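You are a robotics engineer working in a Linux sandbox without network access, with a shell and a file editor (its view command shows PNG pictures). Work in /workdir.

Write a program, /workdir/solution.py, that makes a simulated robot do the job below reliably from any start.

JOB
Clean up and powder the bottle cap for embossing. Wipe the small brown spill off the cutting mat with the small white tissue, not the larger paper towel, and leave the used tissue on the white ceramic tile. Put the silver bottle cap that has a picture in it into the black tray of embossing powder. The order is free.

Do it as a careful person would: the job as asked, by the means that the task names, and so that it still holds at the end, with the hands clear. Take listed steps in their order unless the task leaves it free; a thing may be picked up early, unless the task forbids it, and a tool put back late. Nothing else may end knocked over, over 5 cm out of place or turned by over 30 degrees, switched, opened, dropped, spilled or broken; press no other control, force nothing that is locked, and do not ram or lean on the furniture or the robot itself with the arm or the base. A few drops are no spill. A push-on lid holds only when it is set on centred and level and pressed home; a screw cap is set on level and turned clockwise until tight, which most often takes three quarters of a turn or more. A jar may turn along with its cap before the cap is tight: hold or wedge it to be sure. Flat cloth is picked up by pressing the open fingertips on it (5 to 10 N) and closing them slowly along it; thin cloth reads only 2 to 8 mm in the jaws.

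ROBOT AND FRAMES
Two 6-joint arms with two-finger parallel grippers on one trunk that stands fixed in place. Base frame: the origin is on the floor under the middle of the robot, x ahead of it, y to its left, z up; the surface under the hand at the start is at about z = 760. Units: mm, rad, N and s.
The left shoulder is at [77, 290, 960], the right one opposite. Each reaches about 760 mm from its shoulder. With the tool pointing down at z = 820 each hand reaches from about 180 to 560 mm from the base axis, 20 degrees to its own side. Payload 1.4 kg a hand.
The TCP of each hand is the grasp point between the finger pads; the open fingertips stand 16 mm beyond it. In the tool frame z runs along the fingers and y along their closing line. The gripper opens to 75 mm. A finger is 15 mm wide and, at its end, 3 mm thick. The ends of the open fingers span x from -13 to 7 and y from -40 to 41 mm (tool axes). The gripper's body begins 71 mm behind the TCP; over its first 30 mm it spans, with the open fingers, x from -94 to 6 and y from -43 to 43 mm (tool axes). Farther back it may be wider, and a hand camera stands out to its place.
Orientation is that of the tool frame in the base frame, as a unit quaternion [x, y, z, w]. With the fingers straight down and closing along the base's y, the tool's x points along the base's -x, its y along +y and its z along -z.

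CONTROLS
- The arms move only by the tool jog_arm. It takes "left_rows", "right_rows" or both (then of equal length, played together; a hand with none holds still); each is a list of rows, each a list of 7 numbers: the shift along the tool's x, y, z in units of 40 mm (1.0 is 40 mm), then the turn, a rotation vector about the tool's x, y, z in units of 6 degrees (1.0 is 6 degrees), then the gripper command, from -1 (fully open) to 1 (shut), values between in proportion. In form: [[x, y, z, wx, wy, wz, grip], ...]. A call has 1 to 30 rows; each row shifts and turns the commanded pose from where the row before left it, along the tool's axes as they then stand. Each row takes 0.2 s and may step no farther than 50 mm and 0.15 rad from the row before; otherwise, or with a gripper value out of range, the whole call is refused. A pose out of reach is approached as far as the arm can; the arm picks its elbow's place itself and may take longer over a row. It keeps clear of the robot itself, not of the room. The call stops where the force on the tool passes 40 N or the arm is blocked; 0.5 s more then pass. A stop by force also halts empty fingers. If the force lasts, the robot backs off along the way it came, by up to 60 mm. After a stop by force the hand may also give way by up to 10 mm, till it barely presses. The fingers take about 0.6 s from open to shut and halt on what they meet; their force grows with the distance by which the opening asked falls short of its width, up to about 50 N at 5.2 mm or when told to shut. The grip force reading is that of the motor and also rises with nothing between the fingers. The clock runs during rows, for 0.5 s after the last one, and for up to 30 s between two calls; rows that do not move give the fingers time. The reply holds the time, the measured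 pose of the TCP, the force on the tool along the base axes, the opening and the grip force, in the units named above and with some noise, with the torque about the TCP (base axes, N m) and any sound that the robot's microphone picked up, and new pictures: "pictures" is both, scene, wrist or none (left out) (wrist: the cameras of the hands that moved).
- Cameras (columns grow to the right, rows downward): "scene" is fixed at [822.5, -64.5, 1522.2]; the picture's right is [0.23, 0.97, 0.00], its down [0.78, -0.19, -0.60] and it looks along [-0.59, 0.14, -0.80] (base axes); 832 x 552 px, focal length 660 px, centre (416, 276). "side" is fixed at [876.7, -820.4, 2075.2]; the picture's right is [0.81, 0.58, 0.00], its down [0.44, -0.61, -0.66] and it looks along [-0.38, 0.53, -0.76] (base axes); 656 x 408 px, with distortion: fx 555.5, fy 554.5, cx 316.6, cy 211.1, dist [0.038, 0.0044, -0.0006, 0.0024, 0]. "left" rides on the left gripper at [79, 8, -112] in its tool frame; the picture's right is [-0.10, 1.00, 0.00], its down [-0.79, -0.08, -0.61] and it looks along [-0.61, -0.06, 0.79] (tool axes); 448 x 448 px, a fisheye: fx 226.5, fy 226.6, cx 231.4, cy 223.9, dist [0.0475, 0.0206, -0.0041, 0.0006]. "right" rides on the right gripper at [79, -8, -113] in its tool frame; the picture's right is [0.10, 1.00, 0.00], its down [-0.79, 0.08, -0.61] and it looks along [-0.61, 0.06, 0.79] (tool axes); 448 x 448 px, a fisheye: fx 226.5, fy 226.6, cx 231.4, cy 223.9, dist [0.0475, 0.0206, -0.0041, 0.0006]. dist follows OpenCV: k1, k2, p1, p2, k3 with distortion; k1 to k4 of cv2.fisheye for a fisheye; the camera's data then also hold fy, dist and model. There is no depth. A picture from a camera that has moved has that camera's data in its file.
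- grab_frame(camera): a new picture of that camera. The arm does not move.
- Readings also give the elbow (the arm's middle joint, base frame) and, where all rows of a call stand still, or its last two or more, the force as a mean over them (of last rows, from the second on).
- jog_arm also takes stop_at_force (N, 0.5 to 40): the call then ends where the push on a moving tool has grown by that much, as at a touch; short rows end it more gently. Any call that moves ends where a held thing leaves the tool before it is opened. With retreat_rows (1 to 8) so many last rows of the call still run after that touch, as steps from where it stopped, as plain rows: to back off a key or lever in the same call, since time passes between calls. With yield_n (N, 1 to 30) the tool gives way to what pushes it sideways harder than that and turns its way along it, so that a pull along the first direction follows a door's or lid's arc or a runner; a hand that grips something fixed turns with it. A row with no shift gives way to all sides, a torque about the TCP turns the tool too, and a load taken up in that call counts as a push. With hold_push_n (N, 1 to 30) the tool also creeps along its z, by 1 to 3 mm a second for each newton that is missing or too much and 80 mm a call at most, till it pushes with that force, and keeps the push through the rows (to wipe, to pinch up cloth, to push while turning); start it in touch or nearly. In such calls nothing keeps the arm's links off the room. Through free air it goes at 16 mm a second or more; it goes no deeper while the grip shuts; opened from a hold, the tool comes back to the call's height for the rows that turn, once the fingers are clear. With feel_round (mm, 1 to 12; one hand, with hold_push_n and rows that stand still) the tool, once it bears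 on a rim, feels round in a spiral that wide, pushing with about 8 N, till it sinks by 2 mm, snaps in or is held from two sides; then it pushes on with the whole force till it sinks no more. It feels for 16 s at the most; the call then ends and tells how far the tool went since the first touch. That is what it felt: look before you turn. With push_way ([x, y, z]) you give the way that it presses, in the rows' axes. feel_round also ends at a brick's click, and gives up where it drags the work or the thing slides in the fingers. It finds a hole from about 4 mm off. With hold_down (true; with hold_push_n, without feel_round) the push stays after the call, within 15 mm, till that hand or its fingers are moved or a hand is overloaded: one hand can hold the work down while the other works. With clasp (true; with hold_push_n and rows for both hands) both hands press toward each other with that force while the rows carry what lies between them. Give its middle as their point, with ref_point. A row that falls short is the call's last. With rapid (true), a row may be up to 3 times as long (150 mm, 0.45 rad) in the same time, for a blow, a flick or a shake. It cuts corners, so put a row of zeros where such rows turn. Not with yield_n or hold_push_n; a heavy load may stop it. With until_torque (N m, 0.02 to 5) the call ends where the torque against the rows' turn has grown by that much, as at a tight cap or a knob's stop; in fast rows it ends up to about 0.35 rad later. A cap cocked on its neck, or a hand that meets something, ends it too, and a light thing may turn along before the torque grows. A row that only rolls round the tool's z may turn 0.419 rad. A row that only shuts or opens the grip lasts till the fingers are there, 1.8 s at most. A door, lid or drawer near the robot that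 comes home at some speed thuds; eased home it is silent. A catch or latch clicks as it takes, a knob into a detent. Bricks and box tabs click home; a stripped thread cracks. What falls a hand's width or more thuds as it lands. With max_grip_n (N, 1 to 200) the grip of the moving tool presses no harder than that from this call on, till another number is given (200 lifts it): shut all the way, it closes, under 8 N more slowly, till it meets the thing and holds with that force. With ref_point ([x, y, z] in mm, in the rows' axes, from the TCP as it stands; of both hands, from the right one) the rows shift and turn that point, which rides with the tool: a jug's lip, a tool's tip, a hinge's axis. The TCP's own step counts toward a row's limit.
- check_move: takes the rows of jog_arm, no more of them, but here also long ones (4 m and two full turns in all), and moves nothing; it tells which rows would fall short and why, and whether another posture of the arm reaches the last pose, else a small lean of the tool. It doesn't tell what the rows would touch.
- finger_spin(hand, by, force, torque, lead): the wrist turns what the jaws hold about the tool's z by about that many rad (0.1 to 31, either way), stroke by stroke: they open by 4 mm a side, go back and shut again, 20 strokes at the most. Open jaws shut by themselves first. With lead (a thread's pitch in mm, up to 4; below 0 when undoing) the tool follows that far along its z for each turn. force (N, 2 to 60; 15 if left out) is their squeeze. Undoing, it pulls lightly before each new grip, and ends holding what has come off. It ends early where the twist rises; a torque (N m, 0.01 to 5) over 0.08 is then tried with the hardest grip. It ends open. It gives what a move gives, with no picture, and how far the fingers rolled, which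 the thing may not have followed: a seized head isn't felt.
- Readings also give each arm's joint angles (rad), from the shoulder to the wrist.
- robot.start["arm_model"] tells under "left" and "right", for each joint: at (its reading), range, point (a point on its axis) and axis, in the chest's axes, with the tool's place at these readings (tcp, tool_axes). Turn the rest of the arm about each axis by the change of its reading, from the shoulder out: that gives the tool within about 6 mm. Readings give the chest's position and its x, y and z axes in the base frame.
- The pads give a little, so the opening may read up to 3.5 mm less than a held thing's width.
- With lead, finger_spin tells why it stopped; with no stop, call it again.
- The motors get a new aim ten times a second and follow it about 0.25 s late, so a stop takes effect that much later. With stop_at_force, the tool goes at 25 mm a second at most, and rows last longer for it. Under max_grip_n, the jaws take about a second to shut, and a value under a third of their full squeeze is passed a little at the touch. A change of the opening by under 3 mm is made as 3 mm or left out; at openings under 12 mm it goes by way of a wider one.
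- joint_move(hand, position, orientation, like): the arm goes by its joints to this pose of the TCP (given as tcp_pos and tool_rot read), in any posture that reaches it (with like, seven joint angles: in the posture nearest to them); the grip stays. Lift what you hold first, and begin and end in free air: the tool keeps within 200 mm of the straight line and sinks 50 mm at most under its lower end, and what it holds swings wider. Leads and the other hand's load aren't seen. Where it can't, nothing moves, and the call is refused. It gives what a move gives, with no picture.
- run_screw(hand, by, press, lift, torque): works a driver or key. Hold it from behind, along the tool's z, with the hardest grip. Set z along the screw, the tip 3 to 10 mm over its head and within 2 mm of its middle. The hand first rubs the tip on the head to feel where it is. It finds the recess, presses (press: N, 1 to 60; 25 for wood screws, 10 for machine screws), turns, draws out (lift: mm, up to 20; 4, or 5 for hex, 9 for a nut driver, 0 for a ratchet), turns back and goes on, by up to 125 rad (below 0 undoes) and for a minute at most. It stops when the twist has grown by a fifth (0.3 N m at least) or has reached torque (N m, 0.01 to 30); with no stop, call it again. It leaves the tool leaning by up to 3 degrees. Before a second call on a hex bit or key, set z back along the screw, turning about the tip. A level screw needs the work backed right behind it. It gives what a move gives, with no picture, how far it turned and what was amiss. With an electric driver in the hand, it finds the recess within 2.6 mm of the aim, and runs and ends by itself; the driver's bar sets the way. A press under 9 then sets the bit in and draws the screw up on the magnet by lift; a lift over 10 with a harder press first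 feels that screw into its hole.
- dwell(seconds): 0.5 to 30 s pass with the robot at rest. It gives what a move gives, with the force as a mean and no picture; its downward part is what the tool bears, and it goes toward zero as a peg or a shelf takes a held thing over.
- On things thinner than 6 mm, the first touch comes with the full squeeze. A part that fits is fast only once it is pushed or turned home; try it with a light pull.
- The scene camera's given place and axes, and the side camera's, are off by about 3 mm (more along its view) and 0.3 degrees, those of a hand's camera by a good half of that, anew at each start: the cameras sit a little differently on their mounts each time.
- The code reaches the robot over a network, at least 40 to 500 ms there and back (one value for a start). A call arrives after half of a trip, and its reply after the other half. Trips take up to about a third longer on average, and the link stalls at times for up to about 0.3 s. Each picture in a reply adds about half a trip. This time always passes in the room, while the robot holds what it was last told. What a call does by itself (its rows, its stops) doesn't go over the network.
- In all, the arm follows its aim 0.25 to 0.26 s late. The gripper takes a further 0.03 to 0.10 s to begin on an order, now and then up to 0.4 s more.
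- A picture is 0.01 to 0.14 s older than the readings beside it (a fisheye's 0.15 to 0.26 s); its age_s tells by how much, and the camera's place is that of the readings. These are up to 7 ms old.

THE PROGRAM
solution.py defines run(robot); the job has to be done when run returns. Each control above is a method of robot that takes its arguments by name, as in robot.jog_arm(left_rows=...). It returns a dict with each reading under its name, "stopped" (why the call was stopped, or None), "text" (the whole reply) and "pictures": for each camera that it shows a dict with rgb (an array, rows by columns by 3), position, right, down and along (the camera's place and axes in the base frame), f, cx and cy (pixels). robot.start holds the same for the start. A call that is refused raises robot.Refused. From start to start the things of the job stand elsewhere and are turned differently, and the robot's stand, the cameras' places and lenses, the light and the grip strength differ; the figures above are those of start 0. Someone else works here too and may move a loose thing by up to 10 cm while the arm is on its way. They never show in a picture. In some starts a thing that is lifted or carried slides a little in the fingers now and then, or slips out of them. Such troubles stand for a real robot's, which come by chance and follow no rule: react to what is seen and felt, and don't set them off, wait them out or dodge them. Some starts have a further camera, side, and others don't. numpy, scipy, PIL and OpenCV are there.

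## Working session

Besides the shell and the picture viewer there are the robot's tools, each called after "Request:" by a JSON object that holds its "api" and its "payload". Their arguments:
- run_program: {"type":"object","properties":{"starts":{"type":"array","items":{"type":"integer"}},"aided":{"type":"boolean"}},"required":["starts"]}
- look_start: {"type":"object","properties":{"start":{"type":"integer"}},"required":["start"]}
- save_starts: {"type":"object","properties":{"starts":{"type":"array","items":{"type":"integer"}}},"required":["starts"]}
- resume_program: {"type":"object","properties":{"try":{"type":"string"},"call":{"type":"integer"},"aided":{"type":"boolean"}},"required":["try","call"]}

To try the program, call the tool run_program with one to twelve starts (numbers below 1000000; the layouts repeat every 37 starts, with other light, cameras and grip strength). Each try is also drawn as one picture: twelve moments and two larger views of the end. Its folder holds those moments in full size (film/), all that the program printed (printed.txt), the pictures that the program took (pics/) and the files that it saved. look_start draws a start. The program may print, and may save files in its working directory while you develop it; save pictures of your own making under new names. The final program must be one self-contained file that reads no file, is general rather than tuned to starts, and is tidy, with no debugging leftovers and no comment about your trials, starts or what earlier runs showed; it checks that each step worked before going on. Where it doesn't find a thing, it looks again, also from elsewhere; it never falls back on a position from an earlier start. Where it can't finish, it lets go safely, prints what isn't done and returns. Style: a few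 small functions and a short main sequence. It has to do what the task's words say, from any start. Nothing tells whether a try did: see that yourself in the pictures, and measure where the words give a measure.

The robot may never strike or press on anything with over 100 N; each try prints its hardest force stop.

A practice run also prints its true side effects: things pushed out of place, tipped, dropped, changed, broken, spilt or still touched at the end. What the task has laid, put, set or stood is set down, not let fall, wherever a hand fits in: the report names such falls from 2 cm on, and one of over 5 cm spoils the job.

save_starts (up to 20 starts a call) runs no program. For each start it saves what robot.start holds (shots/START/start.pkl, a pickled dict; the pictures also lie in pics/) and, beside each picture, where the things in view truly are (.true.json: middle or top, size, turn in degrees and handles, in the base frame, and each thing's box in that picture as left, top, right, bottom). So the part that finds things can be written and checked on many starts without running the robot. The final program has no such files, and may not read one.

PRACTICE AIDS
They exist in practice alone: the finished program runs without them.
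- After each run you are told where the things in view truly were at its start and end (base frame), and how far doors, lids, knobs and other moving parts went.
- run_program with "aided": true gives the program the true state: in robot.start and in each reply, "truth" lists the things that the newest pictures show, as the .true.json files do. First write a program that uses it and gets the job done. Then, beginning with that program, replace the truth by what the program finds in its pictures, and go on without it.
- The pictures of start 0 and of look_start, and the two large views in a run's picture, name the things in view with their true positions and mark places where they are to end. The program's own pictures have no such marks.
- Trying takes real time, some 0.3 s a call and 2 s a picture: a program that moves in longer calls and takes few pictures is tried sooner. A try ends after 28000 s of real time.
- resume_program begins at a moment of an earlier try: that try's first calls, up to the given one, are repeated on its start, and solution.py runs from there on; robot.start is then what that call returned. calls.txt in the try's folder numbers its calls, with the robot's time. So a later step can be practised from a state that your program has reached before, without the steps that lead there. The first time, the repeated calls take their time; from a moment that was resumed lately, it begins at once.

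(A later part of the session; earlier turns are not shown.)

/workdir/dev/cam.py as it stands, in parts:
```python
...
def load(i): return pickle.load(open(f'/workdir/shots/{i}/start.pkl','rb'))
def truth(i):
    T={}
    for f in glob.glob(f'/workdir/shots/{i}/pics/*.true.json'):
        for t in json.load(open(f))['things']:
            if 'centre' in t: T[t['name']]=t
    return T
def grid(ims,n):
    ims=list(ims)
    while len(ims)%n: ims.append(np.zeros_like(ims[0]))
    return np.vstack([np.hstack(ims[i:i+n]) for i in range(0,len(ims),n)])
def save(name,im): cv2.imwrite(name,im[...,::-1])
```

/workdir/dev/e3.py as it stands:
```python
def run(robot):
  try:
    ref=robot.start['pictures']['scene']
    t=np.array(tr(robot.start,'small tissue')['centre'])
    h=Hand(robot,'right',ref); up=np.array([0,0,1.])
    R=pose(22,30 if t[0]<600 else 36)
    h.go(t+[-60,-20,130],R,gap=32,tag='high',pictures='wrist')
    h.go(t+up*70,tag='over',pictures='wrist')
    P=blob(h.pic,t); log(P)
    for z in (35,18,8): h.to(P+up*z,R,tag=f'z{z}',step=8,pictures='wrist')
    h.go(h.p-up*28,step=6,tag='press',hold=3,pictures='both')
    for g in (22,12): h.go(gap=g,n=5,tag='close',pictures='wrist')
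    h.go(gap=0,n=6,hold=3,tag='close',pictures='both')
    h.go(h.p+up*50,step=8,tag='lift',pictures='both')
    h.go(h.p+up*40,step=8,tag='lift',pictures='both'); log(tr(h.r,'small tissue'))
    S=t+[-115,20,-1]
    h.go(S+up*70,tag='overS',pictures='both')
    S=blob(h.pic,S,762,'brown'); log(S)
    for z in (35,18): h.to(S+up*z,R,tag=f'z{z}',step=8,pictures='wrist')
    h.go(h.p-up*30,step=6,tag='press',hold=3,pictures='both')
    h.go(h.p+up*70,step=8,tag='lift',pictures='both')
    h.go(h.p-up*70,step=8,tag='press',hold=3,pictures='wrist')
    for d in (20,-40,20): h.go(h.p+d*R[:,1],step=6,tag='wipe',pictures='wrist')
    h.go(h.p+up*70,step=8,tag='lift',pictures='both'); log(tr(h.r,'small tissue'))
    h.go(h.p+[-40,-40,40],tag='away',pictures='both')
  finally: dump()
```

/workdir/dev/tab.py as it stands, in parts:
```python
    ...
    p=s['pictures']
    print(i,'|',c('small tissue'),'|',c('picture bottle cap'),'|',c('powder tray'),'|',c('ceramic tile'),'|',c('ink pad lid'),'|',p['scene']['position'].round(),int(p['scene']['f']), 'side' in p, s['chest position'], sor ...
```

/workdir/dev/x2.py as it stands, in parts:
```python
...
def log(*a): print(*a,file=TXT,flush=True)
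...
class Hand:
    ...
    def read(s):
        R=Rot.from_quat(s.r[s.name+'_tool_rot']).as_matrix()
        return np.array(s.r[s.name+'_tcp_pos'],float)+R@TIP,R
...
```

View /workdir/dev/h.png

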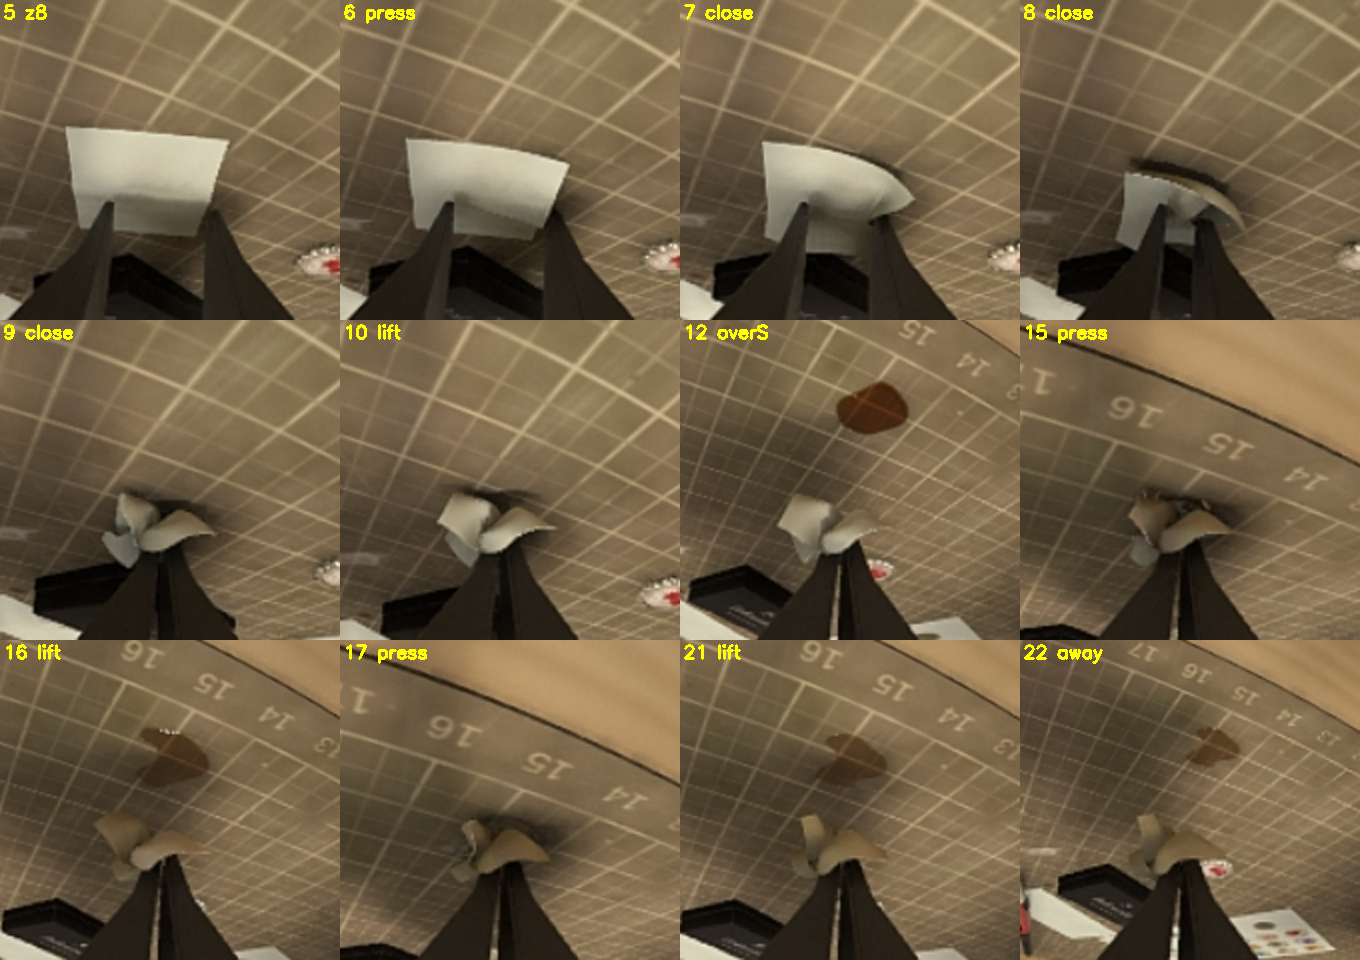

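```bash
cd /workdir/dev; cat > vis.py <<'E'
import itertools

import cv2
import numpy as np
from scipy.spatial.transform import Rotation

MAT_Z = 762.0
UP = np.array([0.0, 0.0, 1.0])


def project(pic, points):
    """Pixel coordinates of base-frame points."""
    d = np.asarray(points, float) - pic["position"]
    x, y, z = d @ pic["right"], d @ pic["down"], d @ pic["along"]
    k = pic.get("dist", np.zeros(5))
    if pic.get("model") == "fisheye":
        r = np.hypot(x, y) + 1e-9
        t = np.arctan2(r, z)
        s = t * np.polyval([*k[::-1], 1], t * t) / r
        u, v = x * s, y * s
    else:
        x, y = x / np.maximum(z, 1), y / np.maximum(z, 1)
        r2 = x * x + y * y
        s = 1 + r2 * (k[0] + r2 * (k[1] + r2 * k[4]))
        u = x * s + 2 * k[2] * x * y + k[3] * (r2 + 2 * x * x)
        v = y * s + 2 * k[3] * x * y + k[2] * (r2 + 2 * y * y)
    return np.stack([pic["cx"] + pic["f"] * u, pic["cy"] + pic.get("fy", pic["f"]) * v], -1)


def plane(centre, half, z=MAT_Z):
    """A level square of points 1 mm apart; rows run along x, columns along y."""
    steps = np.arange(-half, half + 1)
    x, y = np.meshgrid(centre[0] + steps, centre[1] + steps, indexing="ij")
    return np.stack([x, y, np.full(x.shape, z)], -1)


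def top_view(pic, points):
    """The picture resampled at these points; black where it shows nothing."""
    return cv2.remap(pic["rgb"], project(pic, points).astype(np.float32), None, cv2.INTER_CUBIC)


def displaced(pic, turn, pivot, shift):
    """The same picture with its camera turned about a pivot and shifted."""
    axes = {key: turn @ pic[key] for key in ("right", "down", "along")}
    return {**pic, **axes, "position": pivot + turn @ (pic["position"] - pivot) + shift}


def print_of(view, blur):
    """Fine markings of a top view, free of shading, and where they can be trusted."""
    grey = np.log(view.astype(np.float32).mean(-1) + 8)
    fine = np.clip(grey - cv2.medianBlur((grey * 44).astype(np.uint8), 9) / np.float32(44), -0.12, 0.12)
    fine = cv2.GaussianBlur(fine, (0, 0), blur) - cv2.GaussianBlur(fine, (0, 0), 6)
    lit = (grey > np.percentile(grey, 75) - 0.8).astype(np.uint8)
    return fine * cv2.erode(lit, np.ones((11, 11)))


def search_alignment(pic, chart, centre):
    """Coarse camera pose: the turn, height and shift at which the mat's print best fits the chart."""
    wide, points = print_of(top_view(chart, plane(centre, 95)), 2), plane(centre, 70)
    best, best_score = pic, -1
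    for *angles, lift in itertools.product(*[(-6, -3, 0, 3, 6)] * 3, (-9, 0, 9)):
        turn = Rotation.from_rotvec(angles, degrees=True).as_matrix()
        guess = displaced(pic, turn, centre, lift * UP)
        scores = cv2.matchTemplate(wide, print_of(top_view(guess, points), 2), cv2.TM_CCOEFF_NORMED)
        if scores.max() > best_score:
            row, column = np.unravel_index(scores.argmax(), scores.shape)
            best, best_score = displaced(guess, np.eye(3), centre, [row - 25, column - 25, 0]), scores.max()
    return best


def refine_alignment(pic, chart, centre):
    """Fine camera pose by Gauss-Newton steps on the mat's print, and the correlation reached."""
    points = plane(centre, 90)
    for blur in (2.5, 1.2):
        wanted = print_of(top_view(chart, points), blur)
        for _ in range(6):
            seen = print_of(top_view(pic, points), blur)
            used = cv2.erode((wanted * seen != 0).astype(np.uint8), np.ones((3, 3))) > 0
            if used.mean() < 0.15:
                return pic, 0.0
            gx, gy = (g[used] for g in np.gradient((wanted + seen) / 2))
            ray = points[used] - pic["position"]
            slope = np.stack([gx, gy, -(gx * ray[:, 0] + gy * ray[:, 1]) / ray[:, 2]], -1)
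            jacobian = np.hstack([slope, np.cross(points[used] - centre, slope)])
            step = np.linalg.lstsq(jacobian, (seen - wanted)[used], rcond=None)[0]
            pic = displaced(pic, Rotation.from_rotvec(step[3:]).as_matrix(), centre, step[:3])
    return pic, np.corrcoef(wanted[used], seen[used])[0, 1]
E
cat > treg.py <<'E'
import pickle,time,sys
from vis import *
from cam import load
np.set_printoptions(precision=1,suppress=True,linewidth=200)
cv2.setNumThreads(1)
rng=np.random.default_rng(0)
def axes(p): return np.array([p['right'],p['down'],p['along']]).T
for run,ks in (('003_start0',(4,8,27,28,31)),('004_start25',(1,2)),('005_start3',(1,2,22))):
    L=pickle.load(open(f'../runs/{run}/log.pkl','rb')); ref=load(int(run.split('start')[1]))['pictures']['scene']
    for k in ks:
        tag,n,p,R,r=L[k-1]; tcp=np.array(r[n+'_tcp_pos']); pic=r['pictures'][n]
        c=np.r_[(0.6*pic['position']+0.4*tcp)[:2],762]; c[0]=max(c[0],480)
        out=[]
        for it in range(3):
            w=rng.normal(size=3); w*=np.radians(5)/np.linalg.norm(w)*(it>0)
            q=displaced(pic,Rotation.from_rotvec(w).as_matrix(),tcp,rng.normal(size=3)*4*(it>0))
            t=time.time(); q=search_alignment(q,ref,c); t1=time.time(); q,s=refine_alignment(q,ref,c)
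            T=axes(q)@axes(pic).T
            out.append(f"{q['position']+T@(tcp-pic['position'])-tcp} {Rotation.from_matrix(T).as_rotvec(degrees=True)} {s:.2f}")
        print(run,k,tag,' | '.join(out),f'{t1-t:.1f} {time.time()-t1:.2f}')
E
OMP_NUM_THREADS=1 python3 treg.py
```

```text
003_start0 4 high [-5.7  0.9  2.1] [-0.1 -0.6  1. ] 0.91 | [-5.7  0.9  2.1] [-0.1 -0.6  1. ] 0.91 | [-5.7  0.9  2.1] [-0.1 -0.6  1. ] 0.91 1.3 0.11
003_start0 8 over [-5.4 -1.  -0.2] [-0.7 -0.7  1.2] 0.93 | [-5.4 -1.  -0.2] [-0.7 -0.7  1.2] 0.93 | [-5.4 -1.  -0.2] [-0.7 -0.7  1.2] 0.93 1.3 0.10
003_start0 27 high [-4.8 27.2  1.4] [-2.9  0.5  0.1] 0.72 | [-4.8 27.2  1.4] [-2.9  0.5  0.1] 0.72 | [-4.8 27.2  1.4] [-2.9  0.5  0.1] 0.72 1.3 0.08
003_start0 28 over [-2.9  6.7  0.2] [-2.3  0.7 -0.5] 0.80 | [-2.9  6.7  0.2] [-2.3  0.7 -0.5] 0.80 | [-2.9  6.7  0.2] [-2.3  0.7 -0.5] 0.80 1.3 0.08
003_start0 31 tray [  2.4 -34.4  10.1] [ 8.8 16.  -5.2] 0.08 | [  3.8 -34.1  10.9] [ 8.9 16.5 -5.6] 0.08 | [ 27.8 -81.9 -21.5] [29.2 10.4  1.9] 0.01 1.3 0.08
004_start25 1 high [-5.9  1.4  3.5] [-1.4  0.6 -0.4] 0.84 | [-5.9  1.4  3.5] [-1.4  0.6 -0.4] 0.84 | [-5.9  1.4  3.5] [-1.4  0.6 -0.4] 0.84 1.3 0.09
004_start25 2 over [-5.6  2.1  3.3] [-1.2  0.1 -0.1] 0.91 | [-5.6  2.1  3.3] [-1.2  0.1 -0.1] 0.91 | [-5.6  2.1  3.3] [-1.2  0.1 -0.1] 0.91 1.3 0.09
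005_start3 1 high [  2.5 -10.4  -3.6] [ 1.3  1.5 -1.8] 0.91 | [  2.5 -10.4  -3.6] [ 1.3  1.5 -1.8] 0.91 | [  2.5 -10.4  -3.6] [ 1.3  1.5 -1.8] 0.91 1.4 0.08
005_start3 2 over [  2.7 -10.3  -2.1] [ 1.5  1.2 -1.8] 0.90 | [  2.7 -10.3  -2.1] [ 1.5  1.2 -1.8] 0.90 | [  2.8 -10.3  -2.1] [ 1.5  1.2 -1.8] 0.90 1.3 0.07
005_start3 22 away [-1.8  3.5 -0.5] [ 0.2 -1.6  0.4] 0.76 | [-1.8  3.5 -0.5] [ 0.2 -1.6  0.4] 0.76 | [-1.8  3.5 -0.5] [ 0.2 -1.6  0.4] 0.76 1.3 0.08
```

```bash
cd /workdir/dev; python3 - <<'E'
s=open('vis.py').read()
a=s.index('def print_of'); b=s.index('def refine_alignment')
s=s[:a]+'''def markings(view, blur):
    """The fine print and the coarse patches of a top view, free of shading; zero on dark things."""
    grey = np.log(view.astype(np.float32).mean(-1) + 8)
    fine = np.clip(grey - cv2.medianBlur((grey * 44).astype(np.uint8), 9) / np.float32(44), -0.12, 0.12)
    lit = cv2.erode((grey > np.percentile(grey, 75) - 0.8).astype(np.uint8), np.ones((11, 11)))
    return [(cv2.GaussianBlur(g, (0, 0), blur) - cv2.GaussianBlur(g, (0, 0), 6)) * lit for g in (fine, grey)]


def search_alignment(pic, chart, centre):
    """Coarse camera pose: the turn, height and shift at which the mat best fits the chart."""
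    wanted, points = markings(top_view(chart, plane(centre, 110)), 2), plane(centre, 85)
    best, best_score = pic, -np.inf
    for *angles, lift in itertools.product(*[(-6, -3, 0, 3, 6)] * 3, (-9, 0, 9)):
        guess = displaced(pic, Rotation.from_rotvec(angles, degrees=True).as_matrix(), centre, lift * UP)
        seen = markings(top_view(guess, points), 2)
        scores = sum(cv2.matchTemplate(a, b, cv2.TM_CCOEFF_NORMED) for a, b in zip(wanted, seen))
        if scores.max() > best_score:
            row, column = np.unravel_index(scores.argmax(), scores.shape)
            best, best_score = displaced(guess, np.eye(3), centre, [row - 25, column - 25, 0]), scores.max()
    return best


'''+s[b:].replace('print_of(top_view(chart, points), blur)','markings(top_view(chart, points), blur)[0]').replace('print_of(top_view(pic, points), blur)','markings(top_view(pic, points), blur)[0]')
open('vis.py','w').write(s)
E
OMP_NUM_THREADS=1 python3 treg.py | cut -c1-190
cat > det.py <<'E'
from vis import *
from types import SimpleNamespace

def patches(pic, centre, half, z, dark=False):
    """Every bright (or dark) patch of the top view, cut out at a ladder of thresholds."""
    points = plane(centre, half, z)
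    view = top_view(pic, points)
    blue = cv2.GaussianBlur(view[..., 2], (0, 0), 0.8)
    for level in np.geomspace(12, 245, 36):
        mask = cv2.morphologyEx(((blue > level) != dark).astype(np.uint8), cv2.MORPH_OPEN, disc(2))
        for outline in cv2.findContours(mask, cv2.RETR_LIST, cv2.CHAIN_APPROX_NONE)[0]:
            area = cv2.contourArea(outline, oriented=True)
            if -17000 < area < -150:
                yield describe(outline, view, points)

def disc(radius):
    return cv2.getStructuringElement(cv2.MORPH_ELLIPSE, (2 * radius + 1, 2 * radius + 1))

def describe(outline, view, points):
    x, y, w, h = cv2.boundingRect(outline)
    x0, y0 = max(x - 10, 0), max(y - 10, 0)
    crop = view[y0:y + h + 10, x0:x + w + 10]
    mask = cv2.drawContours(np.zeros(crop.shape[:2], np.uint8), [outline - [x0, y0]], 0, 1, -1)
    ring = cv2.dilate(mask, disc(8)) > cv2.dilate(mask, disc(3))
    (column, row), (a, b), angle = cv2.minAreaRect(outline)
    inner, outer = crop[mask > 0] + 1.0, crop[ring] + 1.0
    around = np.median(outer, 0)
    return SimpleNamespace(
        at=points[0, 0] + [row, column, 0], length=max(a, b) + 1, width=min(a, b) + 1,
        yaw=(90 if a > b else 0) - angle, fill=mask.sum() / ((a + 1) * (b + 1)),
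        tone=np.median(inner, 0) / around, around=around,
        red=np.mean(inner[:, 0] / inner[:, 1] > 1.45 * np.median(inner[:, 0] / inner[:, 1])),
        even=np.percentile(inner[:, 2], 10) / np.percentile(inner[:, 2], 90),
        whole=np.mean(outer.max(-1) > 1) > 0.995 and x > 0 and y > 0 and x + w < len(view) and y + h < len(view))
E
cat > tdet0.py <<'E'
from det import *
from cam import load,truth
import time,sys
np.set_printoptions(precision=2,suppress=True,linewidth=200)
cv2.setNumThreads(1)
rows={}
for i in range(37):
    pic=load(i)['pictures']['scene']; T=truth(i); t=np.array(T['small tissue']['centre'])
    for name,p,z,dark in (('tissue',t,763,0),('tile',T['ceramic tile']['centre'],765,0),('cap',T['picture bottle cap']['centre'],765,0),('tray',T['powder tray']['centre'],786,0),('spill',t+[-113,19,0],762,1)):
        P=[q for q in patches(pic,p,120,z,bool(dark)) if np.hypot(*(q.at-p)[:2])<(14 if name=='tray' else 8)]
        if not P: print(i,name,'none'); continue
        q=P[len(P)//2]
        rows.setdefault(name,[]).append([len(P),*(q.at-p)[:2],q.length,q.width,q.fill,*q.tone,q.red,q.even,q.whole])
for n,r in rows.items():
    print(n,'n dx dy len wid fill tone3 red even whole'); print(np.percentile(np.array(r,float),[0,10,50,90,100],axis=0))
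E
OMP_NUM_THREADS=1 python3 tdet0.py
```

```text
003_start0 4 high [-5.7  0.9  2.1] [-0.1 -0.6  1. ] 0.91 | [-5.7  0.9  2.1] [-0.1 -0.6  1. ] 0.91 | [-5.7  0.9  2.1] [-0.1 -0.6  1. ] 0.91 2.9 0.11
003_start0 8 over [-5.4 -1.  -0.2] [-0.7 -0.7  1.2] 0.92 | [-5.4 -1.  -0.2] [-0.7 -0.7  1.2] 0.93 | [-5.4 -1.  -0.2] [-0.7 -0.7  1.2] 0.92 2.8 0.09
003_start0 27 high [-5.8  2.6  0.1] [-3.4  0.1  0.3] 0.88 | [-5.5  0.6  1.6] [-2.6  0.3  0.2] 0.89 | [-5.7  2.   0.5] [-3.2  0.1  0.3] 0.89 2.8 0.10
003_start0 28 over [-2.9  6.7  0.2] [-2.3  0.7 -0.5] 0.80 | [-2.9  6.7  0.2] [-2.3  0.7 -0.5] 0.80 | [-2.9  6.7  0.2] [-2.3  0.7 -0.5] 0.80 2.8 0.09
003_start0 31 tray [-5.3  6.4 -7. ] [-4.3  1.6 -4. ] 0.14 | [-4.2  3.  -6.2] [-2.8  1.9 -3.9] 0.12 | [-4.8  7.4 -7.3] [-5.   1.5 -3.4] 0.13 3.0 0.09
004_start25 1 high [-5.9  1.4  3.5] [-1.4  0.6 -0.4] 0.84 | [-5.9  1.4  3.5] [-1.4  0.6 -0.4] 0.84 | [-5.9  1.4  3.5] [-1.4  0.6 -0.4] 0.84 2.9 0.11
004_start25 2 over [-5.6  2.1  3.3] [-1.2  0.1 -0.1] 0.91 | [-5.6  2.1  3.3] [-1.2  0.1 -0.1] 0.91 | [-5.6  2.1  3.3] [-1.2  0.1 -0.1] 0.91 2.9 0.09
005_start3 1 high [  2.5 -10.4  -3.6] [ 1.3  1.5 -1.8] 0.91 | [  2.5 -10.4  -3.6] [ 1.3  1.5 -1.8] 0.91 | [  2.5 -10.4  -3.6] [ 1.3  1.5 -1.8] 0.91 2.7 0.09
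005_start3 2 over [  2.7 -10.3  -2.1] [ 1.5  1.2 -1.8] 0.90 | [  2.7 -10.3  -2.1] [ 1.5  1.2 -1.8] 0.90 | [  2.8 -10.3  -2.1] [ 1.5  1.2 -1.8] 0.90 2.6 0.08
005_start3 22 away [-1.8  3.5 -0.5] [ 0.2 -1.6  0.4] 0.76 | [-1.8  3.5 -0.5] [ 0.2 -1.6  0.4] 0.76 | [-1.8  3.5 -0.5] [ 0.2 -1.6  0.4] 0.76 2.5 0.09
0 spill none
1 tissue none
1 tile none
1 spill none
3 tissue none
3 tile none
3 cap none
5 cap none
7 tile none
8 tray none
10 spill none
11 cap none
12 tile none
14 tile none
14 cap none
18 cap none
23 tile none
23 cap none
33 tissue none
33 tile none
33 cap none
33 spill none
34 spill none
35 tile none
tissue n dx dy len wid fill tone3 red even whole
[[ 3.   -6.97 -6.61 60.37 45.72  0.6   1.51  1.77  2.15  0.    0.64  1.  ]
 [ 4.9  -4.12 -4.97 60.67 47.05  0.89  1.54  1.81  2.2   0.    0.83  1.  ]
 [ 8.   -0.4  -1.32 61.35 47.8   0.92  1.64  1.9   2.28  0.    0.88  1.  ]
 [ 9.    3.74  1.99 61.82 49.24  0.94  1.71  1.98  2.34  0.    0.92  1.  ]
 [10.    5.06  2.79 82.15 70.64  0.95  1.76  2.02  2.41  0.    0.94  1.  ]]
tile n dx dy len wid fill tone3 red even whole
[[  2.    -7.5   -7.    99.    98.     0.92   1.21   1.5    1.82   0.     0.79   1.  ]
 [  5.    -5.7   -5.5   99.    99.     0.97   1.28   1.54   1.93   0.     0.84   1.  ]
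 [  6.    -2.    -2.   100.    99.     0.99   1.34   1.59   2.     0.     0.92   1.  ]
 [  7.     3.02   2.1  100.13 100.     0.99   1.39   1.66   2.1    0.     0.95   1.  ]
 [  8.     7.5    4.5  101.   100.3    1.     1.44   1.66   2.12   0.     0.99   1.  ]]
cap n dx dy len wid fill tone3 red even whole
[[ 1.   -5.27 -6.98 26.15 11.89  0.53  1.46  1.46  1.72  0.    0.25  1.  ]
 [ 1.9  -5.   -5.31 27.27 16.61  0.56  1.46  1.52  1.77  0.    0.57  1.  ]
 [ 6.   -1.62 -0.15 29.   25.57  0.61  1.53  1.63  1.89  0.    0.65  1.  ]
 [ 9.1   3.09  2.32 30.53 28.75  0.76  1.74  1.94  2.45  0.02  0.76  1.  ]
 [11.    5.8   4.96 30.96 30.07  0.78  1.83  2.19  2.81  0.17  0.9   1.  ]]
tray n dx dy len wid fill tone3 red even whole
[[  3.   -12.   -12.21 115.27  80.4    0.22   1.49   1.5    1.48   0.     0.37   0.  ]
 [  4.5   -6.29  -8.52 129.6   85.4    0.27   1.74   1.7    1.66   0.     0.55   0.  ]
 [ 12.     0.85  -0.36 147.9  103.8    0.9    3.65   3.93   3.96   0.     0.66   1.  ]
 [ 18.     8.23   6.71 241.   241.     0.96   4.93   5.34   5.57   0.     0.79   1.  ]
 [ 21.     9.82  12.64 241.   241.     0.96   5.88   6.1    6.     0.     0.83   1.  ]]
spill n dx dy len wid fill tone3 red even whole
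[[ 1.   -7.42 -5.5  17.   16.    0.62  0.5   0.3   0.11  0.    0.09  1.  ]
 [ 3.   -5.73 -5.31 26.84 20.85  0.75  0.51  0.32  0.11  0.    0.17  1.  ]
 [21.   -2.05 -0.69 28.28 24.01  0.8   0.53  0.33  0.13  0.    0.29  1.  ]
 [23.    2.5   2.83 28.93 24.7   0.81  0.57  0.35  0.16  0.01  0.44  1.  ]
 [25.    5.5   7.5  46.   46.    0.82  0.83  0.77  0.73  0.27  0.48  1.  ]]
```

```bash
cd /workdir/dev; cat > t2.py <<'E'
from vis import *
from cam import load,truth,grid,save
import pickle
ims=[]
for i in range(37):
    p=truth(i)['picture bottle cap']['centre']
    ims.append(top_view(load(i)['pictures']['scene'],plane(p,32,765)))
L=pickle.load(open('../runs/003_start0/log.pkl','rb'))
for k in (4,8,23,27,28,29,30):
    ims.append(top_view(L[k-1][4]['pictures'][L[k-1][1]],plane((523,26),32,765)))
L=pickle.load(open('../runs/004_start25/log.pkl','rb'))
for k in (1,2): ims.append(top_view(L[k-1][4]['pictures'][L[k-1][1]],plane((583,15),32,765)))
L=pickle.load(open('../runs/005_start3/log.pkl','rb'))
for k in (1,3): ims.append(top_view(L[k-1][4]['pictures'][L[k-1][1]],plane((569,52),32,765)))
save('h.png',cv2.resize(grid(ims,12),None,fx=2,fy=2,interpolation=cv2.INTER_CUBIC))
E
python3 t2.py
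```

```text
(no output)
```

View /workdir/dev/h.png

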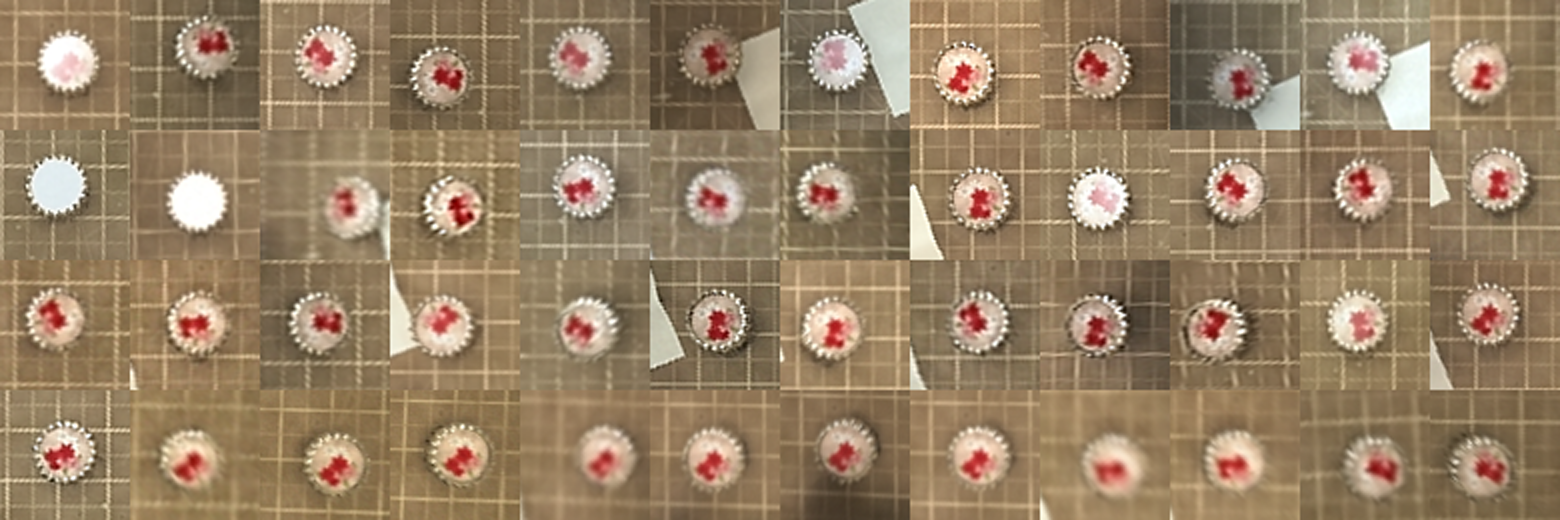

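```bash
cd /workdir/dev; cat > p_det.py <<'E'


# ---------------------------------------------------------------- finding things

def disc(radius):
    return cv2.getStructuringElement(cv2.MORPH_ELLIPSE, (2 * radius + 1, 2 * radius + 1))


def describe(outline, view, points):
    """Place, size and colour (relative to its surroundings) of one patch of a top view."""
    x, y, w, h = cv2.boundingRect(outline)
    x0, y0 = max(x - 10, 0), max(y - 10, 0)
    crop = view[y0:y + h + 10, x0:x + w + 10] + 1.0
    mask = cv2.drawContours(np.zeros(crop.shape[:2], np.uint8), [outline - [x0, y0]], 0, 1, -1)
    inner, outer = crop[mask > 0], crop[cv2.dilate(mask, disc(8)) > cv2.dilate(mask, disc(3))]
    (column, row), sides, angle = cv2.minAreaRect(outline)
    return SimpleNamespace(
        at=points[0, 0] + [row, column, 0], length=max(sides), width=min(sides),
        yaw=90 * (sides[0] > sides[1]) - angle, fill=cv2.contourArea(outline) / np.prod(sides),
        tone=np.median(inner, 0) / np.median(outer, 0), seen=np.mean(outer.max(-1) > 1))


def patches(pic, points, areas, dark=False):
    """The bright (or dark) patches of a top view, cut out at a ladder of thresholds."""
    view = top_view(pic, points)
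    blue = cv2.GaussianBlur(view[..., 2], (0, 0), 0.8)
    for level in np.geomspace(12, 245, 36):
        mask = cv2.morphologyEx(((blue > level) != dark).astype(np.uint8), cv2.MORPH_OPEN, disc(2))
        for outline in cv2.findContours(mask, cv2.RETR_LIST, cv2.CHAIN_APPROX_NONE)[0]:
            inside = 0 < outline.min() and outline.max() < len(view) - 1
            if inside and areas[0] < -cv2.contourArea(outline, oriented=True) < areas[1]:
                patch = describe(outline, view, points)
                if patch.seen > 0.97:
                    yield patch


def steadiest(found):
    """The patch that comes out at the most thresholds, or None."""
    found = list(found)
    groups = [[p for p in found if np.linalg.norm(p.at - q.at) < 6] for q in found]
    group = max(groups, key=len, default=[])
    return group[len(group) // 2] if len(group) > 1 else None


def find_tissue(pic, near, reach):
    return steadiest(p for p in patches(pic, plane(near, reach + 45, MAT_Z + 1), (1500, 3600))
                     if 50 < p.length < 70 and 36 < p.width < 54 and p.fill > 0.78 and p.tone[2] > 1.5)


def find_tile(pic, near, reach):
    return steadiest(p for p in patches(pic, plane(near, reach + 80, TILE_Z), (7000, 13000))
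                     if 88 < p.width and p.length < 115 and p.fill > 0.9 and 1.3 < p.tone[2] and p.tone[0] < 2.2)


def find_tray(pic, near, reach):
    """The pale powder inside the black walls; its middle lies at half the walls' height."""
    return steadiest(p for p in patches(pic, plane(near, reach + 100, MAT_Z + 24), (6000, 18000))
                     if 105 < p.length < 170 and 65 < p.width < 125 and p.fill > 0.82 and p.tone[0] > 2.2)


def find_spill(pic, near, reach):
    return steadiest(p for p in patches(pic, plane(near, reach + 30), (150, 1500), dark=True)
                     if p.length < 50 and p.fill > 0.6 and p.tone[2] < 0.5 and p.tone[0] > 1.3 * p.tone[1]
                     and p.tone[1] > 1.25 * p.tone[2] and p.tone[0] < 0.85)


def ring_mean(image, inner, outer):
    radius = np.hypot(*np.mgrid[-outer:outer + 1, -outer:outer + 1])
    kernel = ((inner <= radius) & (radius <= outer)).astype(np.float32)
    return cv2.filter2D(image, -1, kernel / kernel.sum())


def find_cap(pic, near, reach):
    """A pale disc with a red picture in its middle, on a darker ground."""
    points = plane(near, reach + 25, MAT_Z + 2)
    red, green, blue = cv2.split(np.log(top_view(pic, points).astype(np.float32) + 8))
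    picture = ring_mean(red - green, 0, 8) - np.maximum(ring_mean(red - green, 12, 16), ring_mean(red - green, 19, 25))
    pale = ring_mean(blue, 9, 14) - ring_mean(blue, 19, 25)
    fits = (picture > 0.1) & (pale > 0.15)
    if fits.sum() < 6:
        return None
    row, column = np.unravel_index(np.where(fits, picture + pale, -1).argmax(), fits.shape)
    round_ = ring_mean(blue - green, 11, 16) - ring_mean(blue - green, 18, 22)
    close = np.linalg.norm(points - points[row, column], axis=-1) < 7
    return SimpleNamespace(at=points[np.unravel_index(np.where(close, round_, -1).argmax(), fits.shape)],
                           score=(picture[row, column], pale[row, column], fits.sum()))
E
cat > p_head.py <<'E'
from types import SimpleNamespace
TILE_Z = 767.0
E
cat > tdet.py <<'E'
exec(open('vis.py').read()+open('p_head.py').read()+open('p_det.py').read())
from cam import load,truth
import time,sys
np.set_printoptions(precision=2,suppress=True,linewidth=200)
cv2.setNumThreads(1)
for cam in sys.argv[1:]:
  miss={}; tt=time.time(); sc=[]; errs={}
  for i in range(37):
    pic=load(i)['pictures'][cam]; T=truth(i); t=np.array(T['small tissue']['centre']); E={}
    for name,p,f in (('tissue',t,find_tissue),('tile',T['ceramic tile']['centre'],find_tile),('cap',T['picture bottle cap']['centre'],find_cap),('tray',T['powder tray']['centre'],find_tray),('spill',t+[-113,19,0],find_spill)):
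        q=f(pic,(480,30),330)
        if q is None: miss.setdefault(name,[]).append(i); continue
        e=E[name]=(q.at-p)[:2]
        if np.hypot(*e)>(18 if cam=='scene' else 35): print('WRONG',cam,i,name,e,q)
        elif name=='cap': sc.append(q.score)
    for n in E:
        if 'tissue' in E: errs.setdefault(n,[]).append(E[n]-E['tissue'])
  print(cam,miss,time.time()-tt); print(np.percentile(sc,[0,10,50,100],axis=0).T if sc else '')
  print({n:(np.mean(e,0),np.std(e,0),np.abs(e).max()) for n,e in errs.items()})
E
OMP_NUM_THREADS=1 python3 tdet.py scene side right
```

```text
WRONG scene 0 cap [168. 240.] namespace(at=array([691., 266., 764.]), score=(np.float32(0.18624246), np.float32(0.7338939), np.int64(195)))
WRONG scene 2 cap [ 266. -167.] namespace(at=array([792., -62., 764.]), score=(np.float32(0.43513754), np.float32(0.6909244), np.int64(659)))
WRONG scene 3 cap [216. 160.] namespace(at=array([785., 212., 764.]), score=(np.float32(0.5577886), np.float32(0.61616564), np.int64(591)))
WRONG scene 4 cap [ 137. -187.] namespace(at=array([ 755., -211.,  764.]), score=(np.float32(0.11604175), np.float32(0.7784431), np.int64(513)))
WRONG scene 5 cap [130. 277.] namespace(at=array([680.,  99., 764.]), score=(np.float32(0.22547054), np.float32(0.80750036), np.int64(323)))
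WRONG scene 6 cap [126. 263.] namespace(at=array([700., 188., 764.]), score=(np.float32(0.11007084), np.float32(0.7482538), np.int64(213)))
WRONG scene 7 cap [ 145. -145.] namespace(at=array([ 693., -160.,  764.]), score=(np.float32(0.14853373), np.float32(0.8998554), np.int64(477)))
WRONG scene 8 cap [257.  20.] namespace(at=array([792.,  90., 764.]), score=(np.float32(0.23763512), np.float32(0.7669282), np.int64(675)))
WRONG scene 9 cap [176. -36.] namespace(at=array([ 714., -209.,  764.]), score=(np.float32(0.121825725), np.float32(0.72807026), np.int64(426)))
WRONG scene 10 cap [184. 322.] namespace(at=array([729., 147., 764.]), score=(np.float32(0.10202923), np.float32(0.5927658), np.int64(244)))
WRONG scene 11 cap [268.   5.] namespace(at=array([793.,  91., 764.]), score=(np.float32(0.1135531), np.float32(0.9539795), np.int64(284)))
WRONG scene 12 cap [ 189. -316.] namespace(at=array([ 672., -262.,  764.]), score=(np.float32(0.100029975), np.float32(0.4446349), np.int64(65)))
WRONG scene 13 cap [ 135. -260.] namespace(at=array([ 644., -303.,  764.]), score=(np.float32(0.101016484), np.float32(0.55981517), np.int64(40)))
WRONG scene 14 tile [10.5 16. ] namespace(at=array([ 360.5, -184. ,  767. ]), length=98.0, width=97.0, yaw=-90.0, fill=np.float64(0.9901641068798653), tone=array([1.34, 1.64, 2.15]), seen=np.float64(1.0))
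WRONG scene 18 cap [ 200. -206.] namespace(at=array([ 770., -111.,  764.]), score=(np.float32(0.26600868), np.float32(0.8152518), np.int64(1724)))
WRONG scene 20 cap [ 170. -191.] namespace(at=array([ 758., -152.,  764.]), score=(np.float32(0.1395059), np.float32(0.85089326), np.int64(388)))
WRONG scene 22 cap [ 208. -110.] namespace(at=array([ 752., -183.,  764.]), score=(np.float32(0.2966928), np.float32(0.7996335), np.int64(932)))
WRONG scene 23 cap [ 226. -128.] namespace(at=array([ 802., -160.,  764.]), score=(np.float32(0.24998954), np.float32(0.82222486), np.int64(678)))
WRONG scene 27 cap [135. 105.] namespace(at=array([761.,  60., 764.]), score=(np.float32(0.10093841), np.float32(0.80478144), np.int64(323)))
WRONG scene 28 cap [270. 146.] namespace(at=array([777., 164., 764.]), score=(np.float32(0.52042496), np.float32(0.7619176), np.int64(685)))
WRONG scene 31 cap [257. 128.] namespace(at=array([789.,  90., 764.]), score=(np.float32(0.21699673), np.float32(0.7719288), np.int64(619)))
WRONG scene 34 cap [243. 152.] namespace(at=array([775., 135., 764.]), score=(np.float32(0.13301444), np.float32(0.9067316), np.int64(254)))
WRONG scene 35 cap [ 153. -111.] namespace(at=array([ 690., -104.,  764.]), score=(np.float32(0.15292224), np.float32(0.90625644), np.int64(545)))
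WRONG scene 36 cap [ 209. -130.] namespace(at=array([ 769., -175.,  764.]), score=(np.float32(0.4805814), np.float32(0.525017), np.int64(573)))
scene {'spill': [0, 10, 34], 'tray': [2, 4, 7, 8, 16, 17, 19, 23, 27]} 27.15113139152527
[[   0.32    0.42    0.52    0.65]
 [   0.33    0.41    0.49    0.56]
 [ 206.    242.6   453.   1172.  ]]
{'tissue': (array([0., 0.]), array([0., 0.]), np.float64(0.0)), 'tile': (array([-0.5 ,  0.02]), array([1.57, 1.19]), np.float64(3.877227783203125)), 'cap': (array([120.07,  -3.47]), array([102.37, 146.5 ]), np.float64(324.9445495605469)), 'tray': (array([ 2.21, -0.04]), array([4.54, 5.46]), np.float64(13.880874633789062)), 'spill': (array([-2.6 ,  0.31]), array([1.12, 1.02]), np.float64(6.720428466796875))}
WRONG side 6 cap [180. 270.] namespace(at=array([754., 195., 764.]), score=(np.float32(0.12782677), np.float32(0.93644), np.int64(565)))
WRONG side 10 cap [239. 171.] namespace(at=array([784.,  -4., 764.]), score=(np.float32(0.10795814), np.float32(0.86795425), np.int64(563)))
WRONG side 17 cap [ 166. -119.] namespace(at=array([ 708., -150.,  764.]), score=(np.float32(0.18565035), np.float32(0.83639574), np.int64(649)))
WRONG side 21 cap [ 97. 127.] namespace(at=array([666., 163., 764.]), score=(np.float32(0.41769904), np.float32(0.7240639), np.int64(748)))
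WRONG side 24 cap [ 247. -188.] namespace(at=array([ 712., -143.,  764.]), score=(np.float32(0.3273593), np.float32(0.56230307), np.int64(600)))
WRONG side 27 cap [  95. -110.] namespace(at=array([ 721., -155.,  764.]), score=(np.float32(0.1789296), np.float32(0.83544374), np.int64(604)))
WRONG side 28 cap [ 216. -160.] namespace(at=array([ 723., -142.,  764.]), score=(np.float32(0.33804667), np.float32(0.64381456), np.int64(676)))
WRONG side 31 cap [ 144. -118.] namespace(at=array([ 676., -156.,  764.]), score=(np.float32(0.21770844), np.float32(0.6823032), np.int64(507)))
side {'tray': [3, 10, 17, 24, 26, 30], 'tile': [6, 12, 15, 18], 'spill': [27], 'cap': [32]} 26.352381467819214
[[   0.22    0.3     0.38    0.55]
 [   0.23    0.38    0.46    0.57]
 [  91.    151.6   262.5  1103.  ]]
{'tissue': (array([0., 0.]), array([0., 0.]), np.float64(0.0)), 'tile': (array([-0.62, -0.16]), array([0.73, 1.08]), np.float64(2.532012939453125)), 'cap': (array([37.46, -4.04]), array([77.04, 78.41]), np.float64(272.85345458984375)), 'tray': (array([0.66, 0.28]), array([3.09, 4.94]), np.float64(13.129364013671875)), 'spill': (array([-2.45,  0.43]), array([0.56, 1.06]), np.float64(4.20953369140625))}
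WRONG right 0 cap [ 164. -143.] namespace(at=array([ 687., -117.,  764.]), score=(np.float32(0.12354231), np.float32(0.33210993), np.int64(68)))
WRONG right 0 spill [362.59 -66.58] namespace(at=array([814.59, -86.58, 762.  ]), length=39.383949279785156, width=19.644407272338867, yaw=-2.726310968399048, fill=np.float64(0.6333414136814804), tone=array([0.56, 0.29, 0.21]), seen=np.float64(1.0))
WRONG right 1 cap [ 101. -189.] namespace(at=array([665., -91., 764.]), score=(np.float32(0.111567855), np.float32(0.5446954), np.int64(123)))
WRONG right 2 cap [ 154. -201.] namespace(at=array([680., -96., 764.]), score=(np.float32(0.10721278), np.float32(0.32411432), np.int64(105)))
WRONG right 7 cap [ 147. -117.] namespace(at=array([ 695., -132.,  764.]), score=(np.float32(0.12078792), np.float32(0.36709213), np.int64(104)))
WRONG right 8 cap [ 188. -200.] namespace(at=array([ 723., -130.,  764.]), score=(np.float32(0.105228186), np.float32(0.30138516), np.int64(75)))
WRONG right 9 tray [-28.82 -33.07] namespace(at=array([464.18,  67.93, 786.  ]), length=132.7667999267578, width=74.4780502319336, yaw=-65.29756927490234, fill=np.float64(0.9313109016059452), tone=array([5.29, 5.79, 6.06]), seen=np.float64(1.0))
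WRONG right 11 cap [ 198. -193.] namespace(at=array([ 723., -107.,  764.]), score=(np.float32(0.14637363), np.float32(0.30421638), np.int64(134)))
WRONG right 12 cap [ 209. -217.] namespace(at=array([ 692., -163.,  764.]), score=(np.float32(0.16163403), np.float32(0.49992728), np.int64(159)))
WRONG right 13 tray [-18.87 -35.16] namespace(at=array([462.13, 125.84, 786.  ]), length=138.2282257080078, width=67.94612121582031, yaw=-56.04093933105469, fill=np.float64(0.9380251990108831), tone=array([4.24, 4.82, 5.52]), seen=np.float64(1.0))
WRONG right 15 tray [-19.91 -29.27] namespace(at=array([473.09, 218.73, 786.  ]), length=144.54843139648438, width=70.15387725830078, yaw=-30.78414535522461, fill=np.float64(0.9162643080304378), tone=array([4.58, 4.79, 5.16]), seen=np.float64(1.0))
WRONG right 18 cap [ 152. -196.] namespace(at=array([ 722., -101.,  764.]), score=(np.float32(0.10372466), np.float32(0.2757883), np.int64(32)))
WRONG right 19 cap [266. -75.] namespace(at=array([ 803., -170.,  764.]), score=(np.float32(0.24762559), np.float32(0.20302725), np.int64(252)))
WRONG right 19 spill [372.03 -34.49] namespace(at=array([ 824.03, -154.49,  762.  ]), length=26.294116973876953, width=19.705883026123047, yaw=-61.927513122558594, fill=np.float64(0.7179404927028501), tone=array([0.54, 0.32, 0.26]), seen=np.float64(1.0))
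WRONG right 20 cap [ 133. -192.] namespace(at=array([ 721., -153.,  764.]), score=(np.float32(0.10231453), np.float32(0.34171534), np.int64(66)))
WRONG right 24 tissue [ 5.51 38.61] namespace(at=array([570.51, -50.39, 763.  ]), length=64.9821548461914, width=47.010528564453125, yaw=23.962493896484375, fill=np.float64(0.9332714370852915), tone=array([1.71, 1.91, 2.28]), seen=np.float64(1.0))
WRONG right 24 cap [ 0. 40.] namespace(at=array([465.,  85., 764.]), score=(np.float32(0.41134423), np.float32(0.4802928), np.int64(242)))
WRONG right 24 tray [-0.61 65.33] namespace(at=array([481.39, 303.33, 786.  ]), length=156.45140075683594, width=100.28803253173828, yaw=-83.9909896850586, fill=np.float64(0.9239842112998241), tone=array([3.78, 4.27, 5.06]), seen=np.float64(1.0))
WRONG right 25 cap [232. -81.] namespace(at=array([815., -66., 764.]), score=(np.float32(0.21625221), np.float32(0.18022108), np.int64(124)))
WRONG right 27 tissue [35.83 23.65] namespace(at=array([650.83, -65.35, 763.  ]), length=65.74922943115234, width=45.032222747802734, yaw=19.093490600585938, fill=np.float64(0.9095410447888775), tone=array([1.41, 1.59, 1.82]), seen=np.float64(1.0))
WRONG right 27 cap [42. 29.] namespace(at=array([668., -16., 764.]), score=(np.float32(0.32896993), np.float32(0.3049426), np.int64(107)))
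WRONG right 27 tray [44.75 59.41] namespace(at=array([568.75, 259.41, 786.  ]), length=165.18556213378906, width=97.50483703613281, yaw=-2.2025983333587646, fill=np.float64(0.8683819811086267), tone=array([4.47, 4.82, 5.4 ]), seen=np.float64(1.0))
WRONG right 28 cap [ 214. -183.] namespace(at=array([ 721., -165.,  764.]), score=(np.float32(0.100064516), np.float32(0.313056), np.int64(36)))
WRONG right 32 cap [ 224. -165.] namespace(at=array([ 681., -101.,  764.]), score=(np.float32(0.102403045), np.float32(0.29455328), np.int64(36)))
WRONG right 33 tissue [-16.17 -32.65] namespace(at=array([ 548.83, -121.65,  763.  ]), length=58.18175506591797, width=47.58771896362305, yaw=19.983108520507812, fill=np.float64(0.9170246187522209), tone=array([1.59, 1.84, 2.16]), seen=np.float64(1.0))
WRONG right 34 cap [ 194. -192.] namespace(at=array([ 726., -209.,  764.]), score=(np.float32(0.1664359), np.float32(0.25408268), np.int64(106)))
WRONG right 35 cap [-12. -33.] namespace(at=array([525., -26., 764.]), score=(np.float32(0.20994078), np.float32(0.36967134), np.int64(124)))
right {'tray': [4, 5, 16, 22, 25, 26, 31, 33, 35], 'spill': [14, 25]} 26.26022696495056
[[  0.11   0.25   0.35   0.46]
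 [  0.19   0.22   0.41   0.79]
 [ 78.   109.3  185.   356.  ]]
{'tissue': (array([0., 0.]), array([0., 0.]), np.float64(0.0)), 'tile': (array([0.47, 0.38]), array([9.13, 9.04]), np.float64(24.83154296875)), 'cap': (array([ 71.28, -64.96]), array([93.39, 86.75]), np.float64(268.03448486328125)), 'tray': (array([-2.36, -2.43]), array([10.26, 12.82]), np.float64(35.7603759765625)), 'spill': (array([20.02, -2.18]), array([86.48, 13.58]), np.float64(374.0604248046875))}
```

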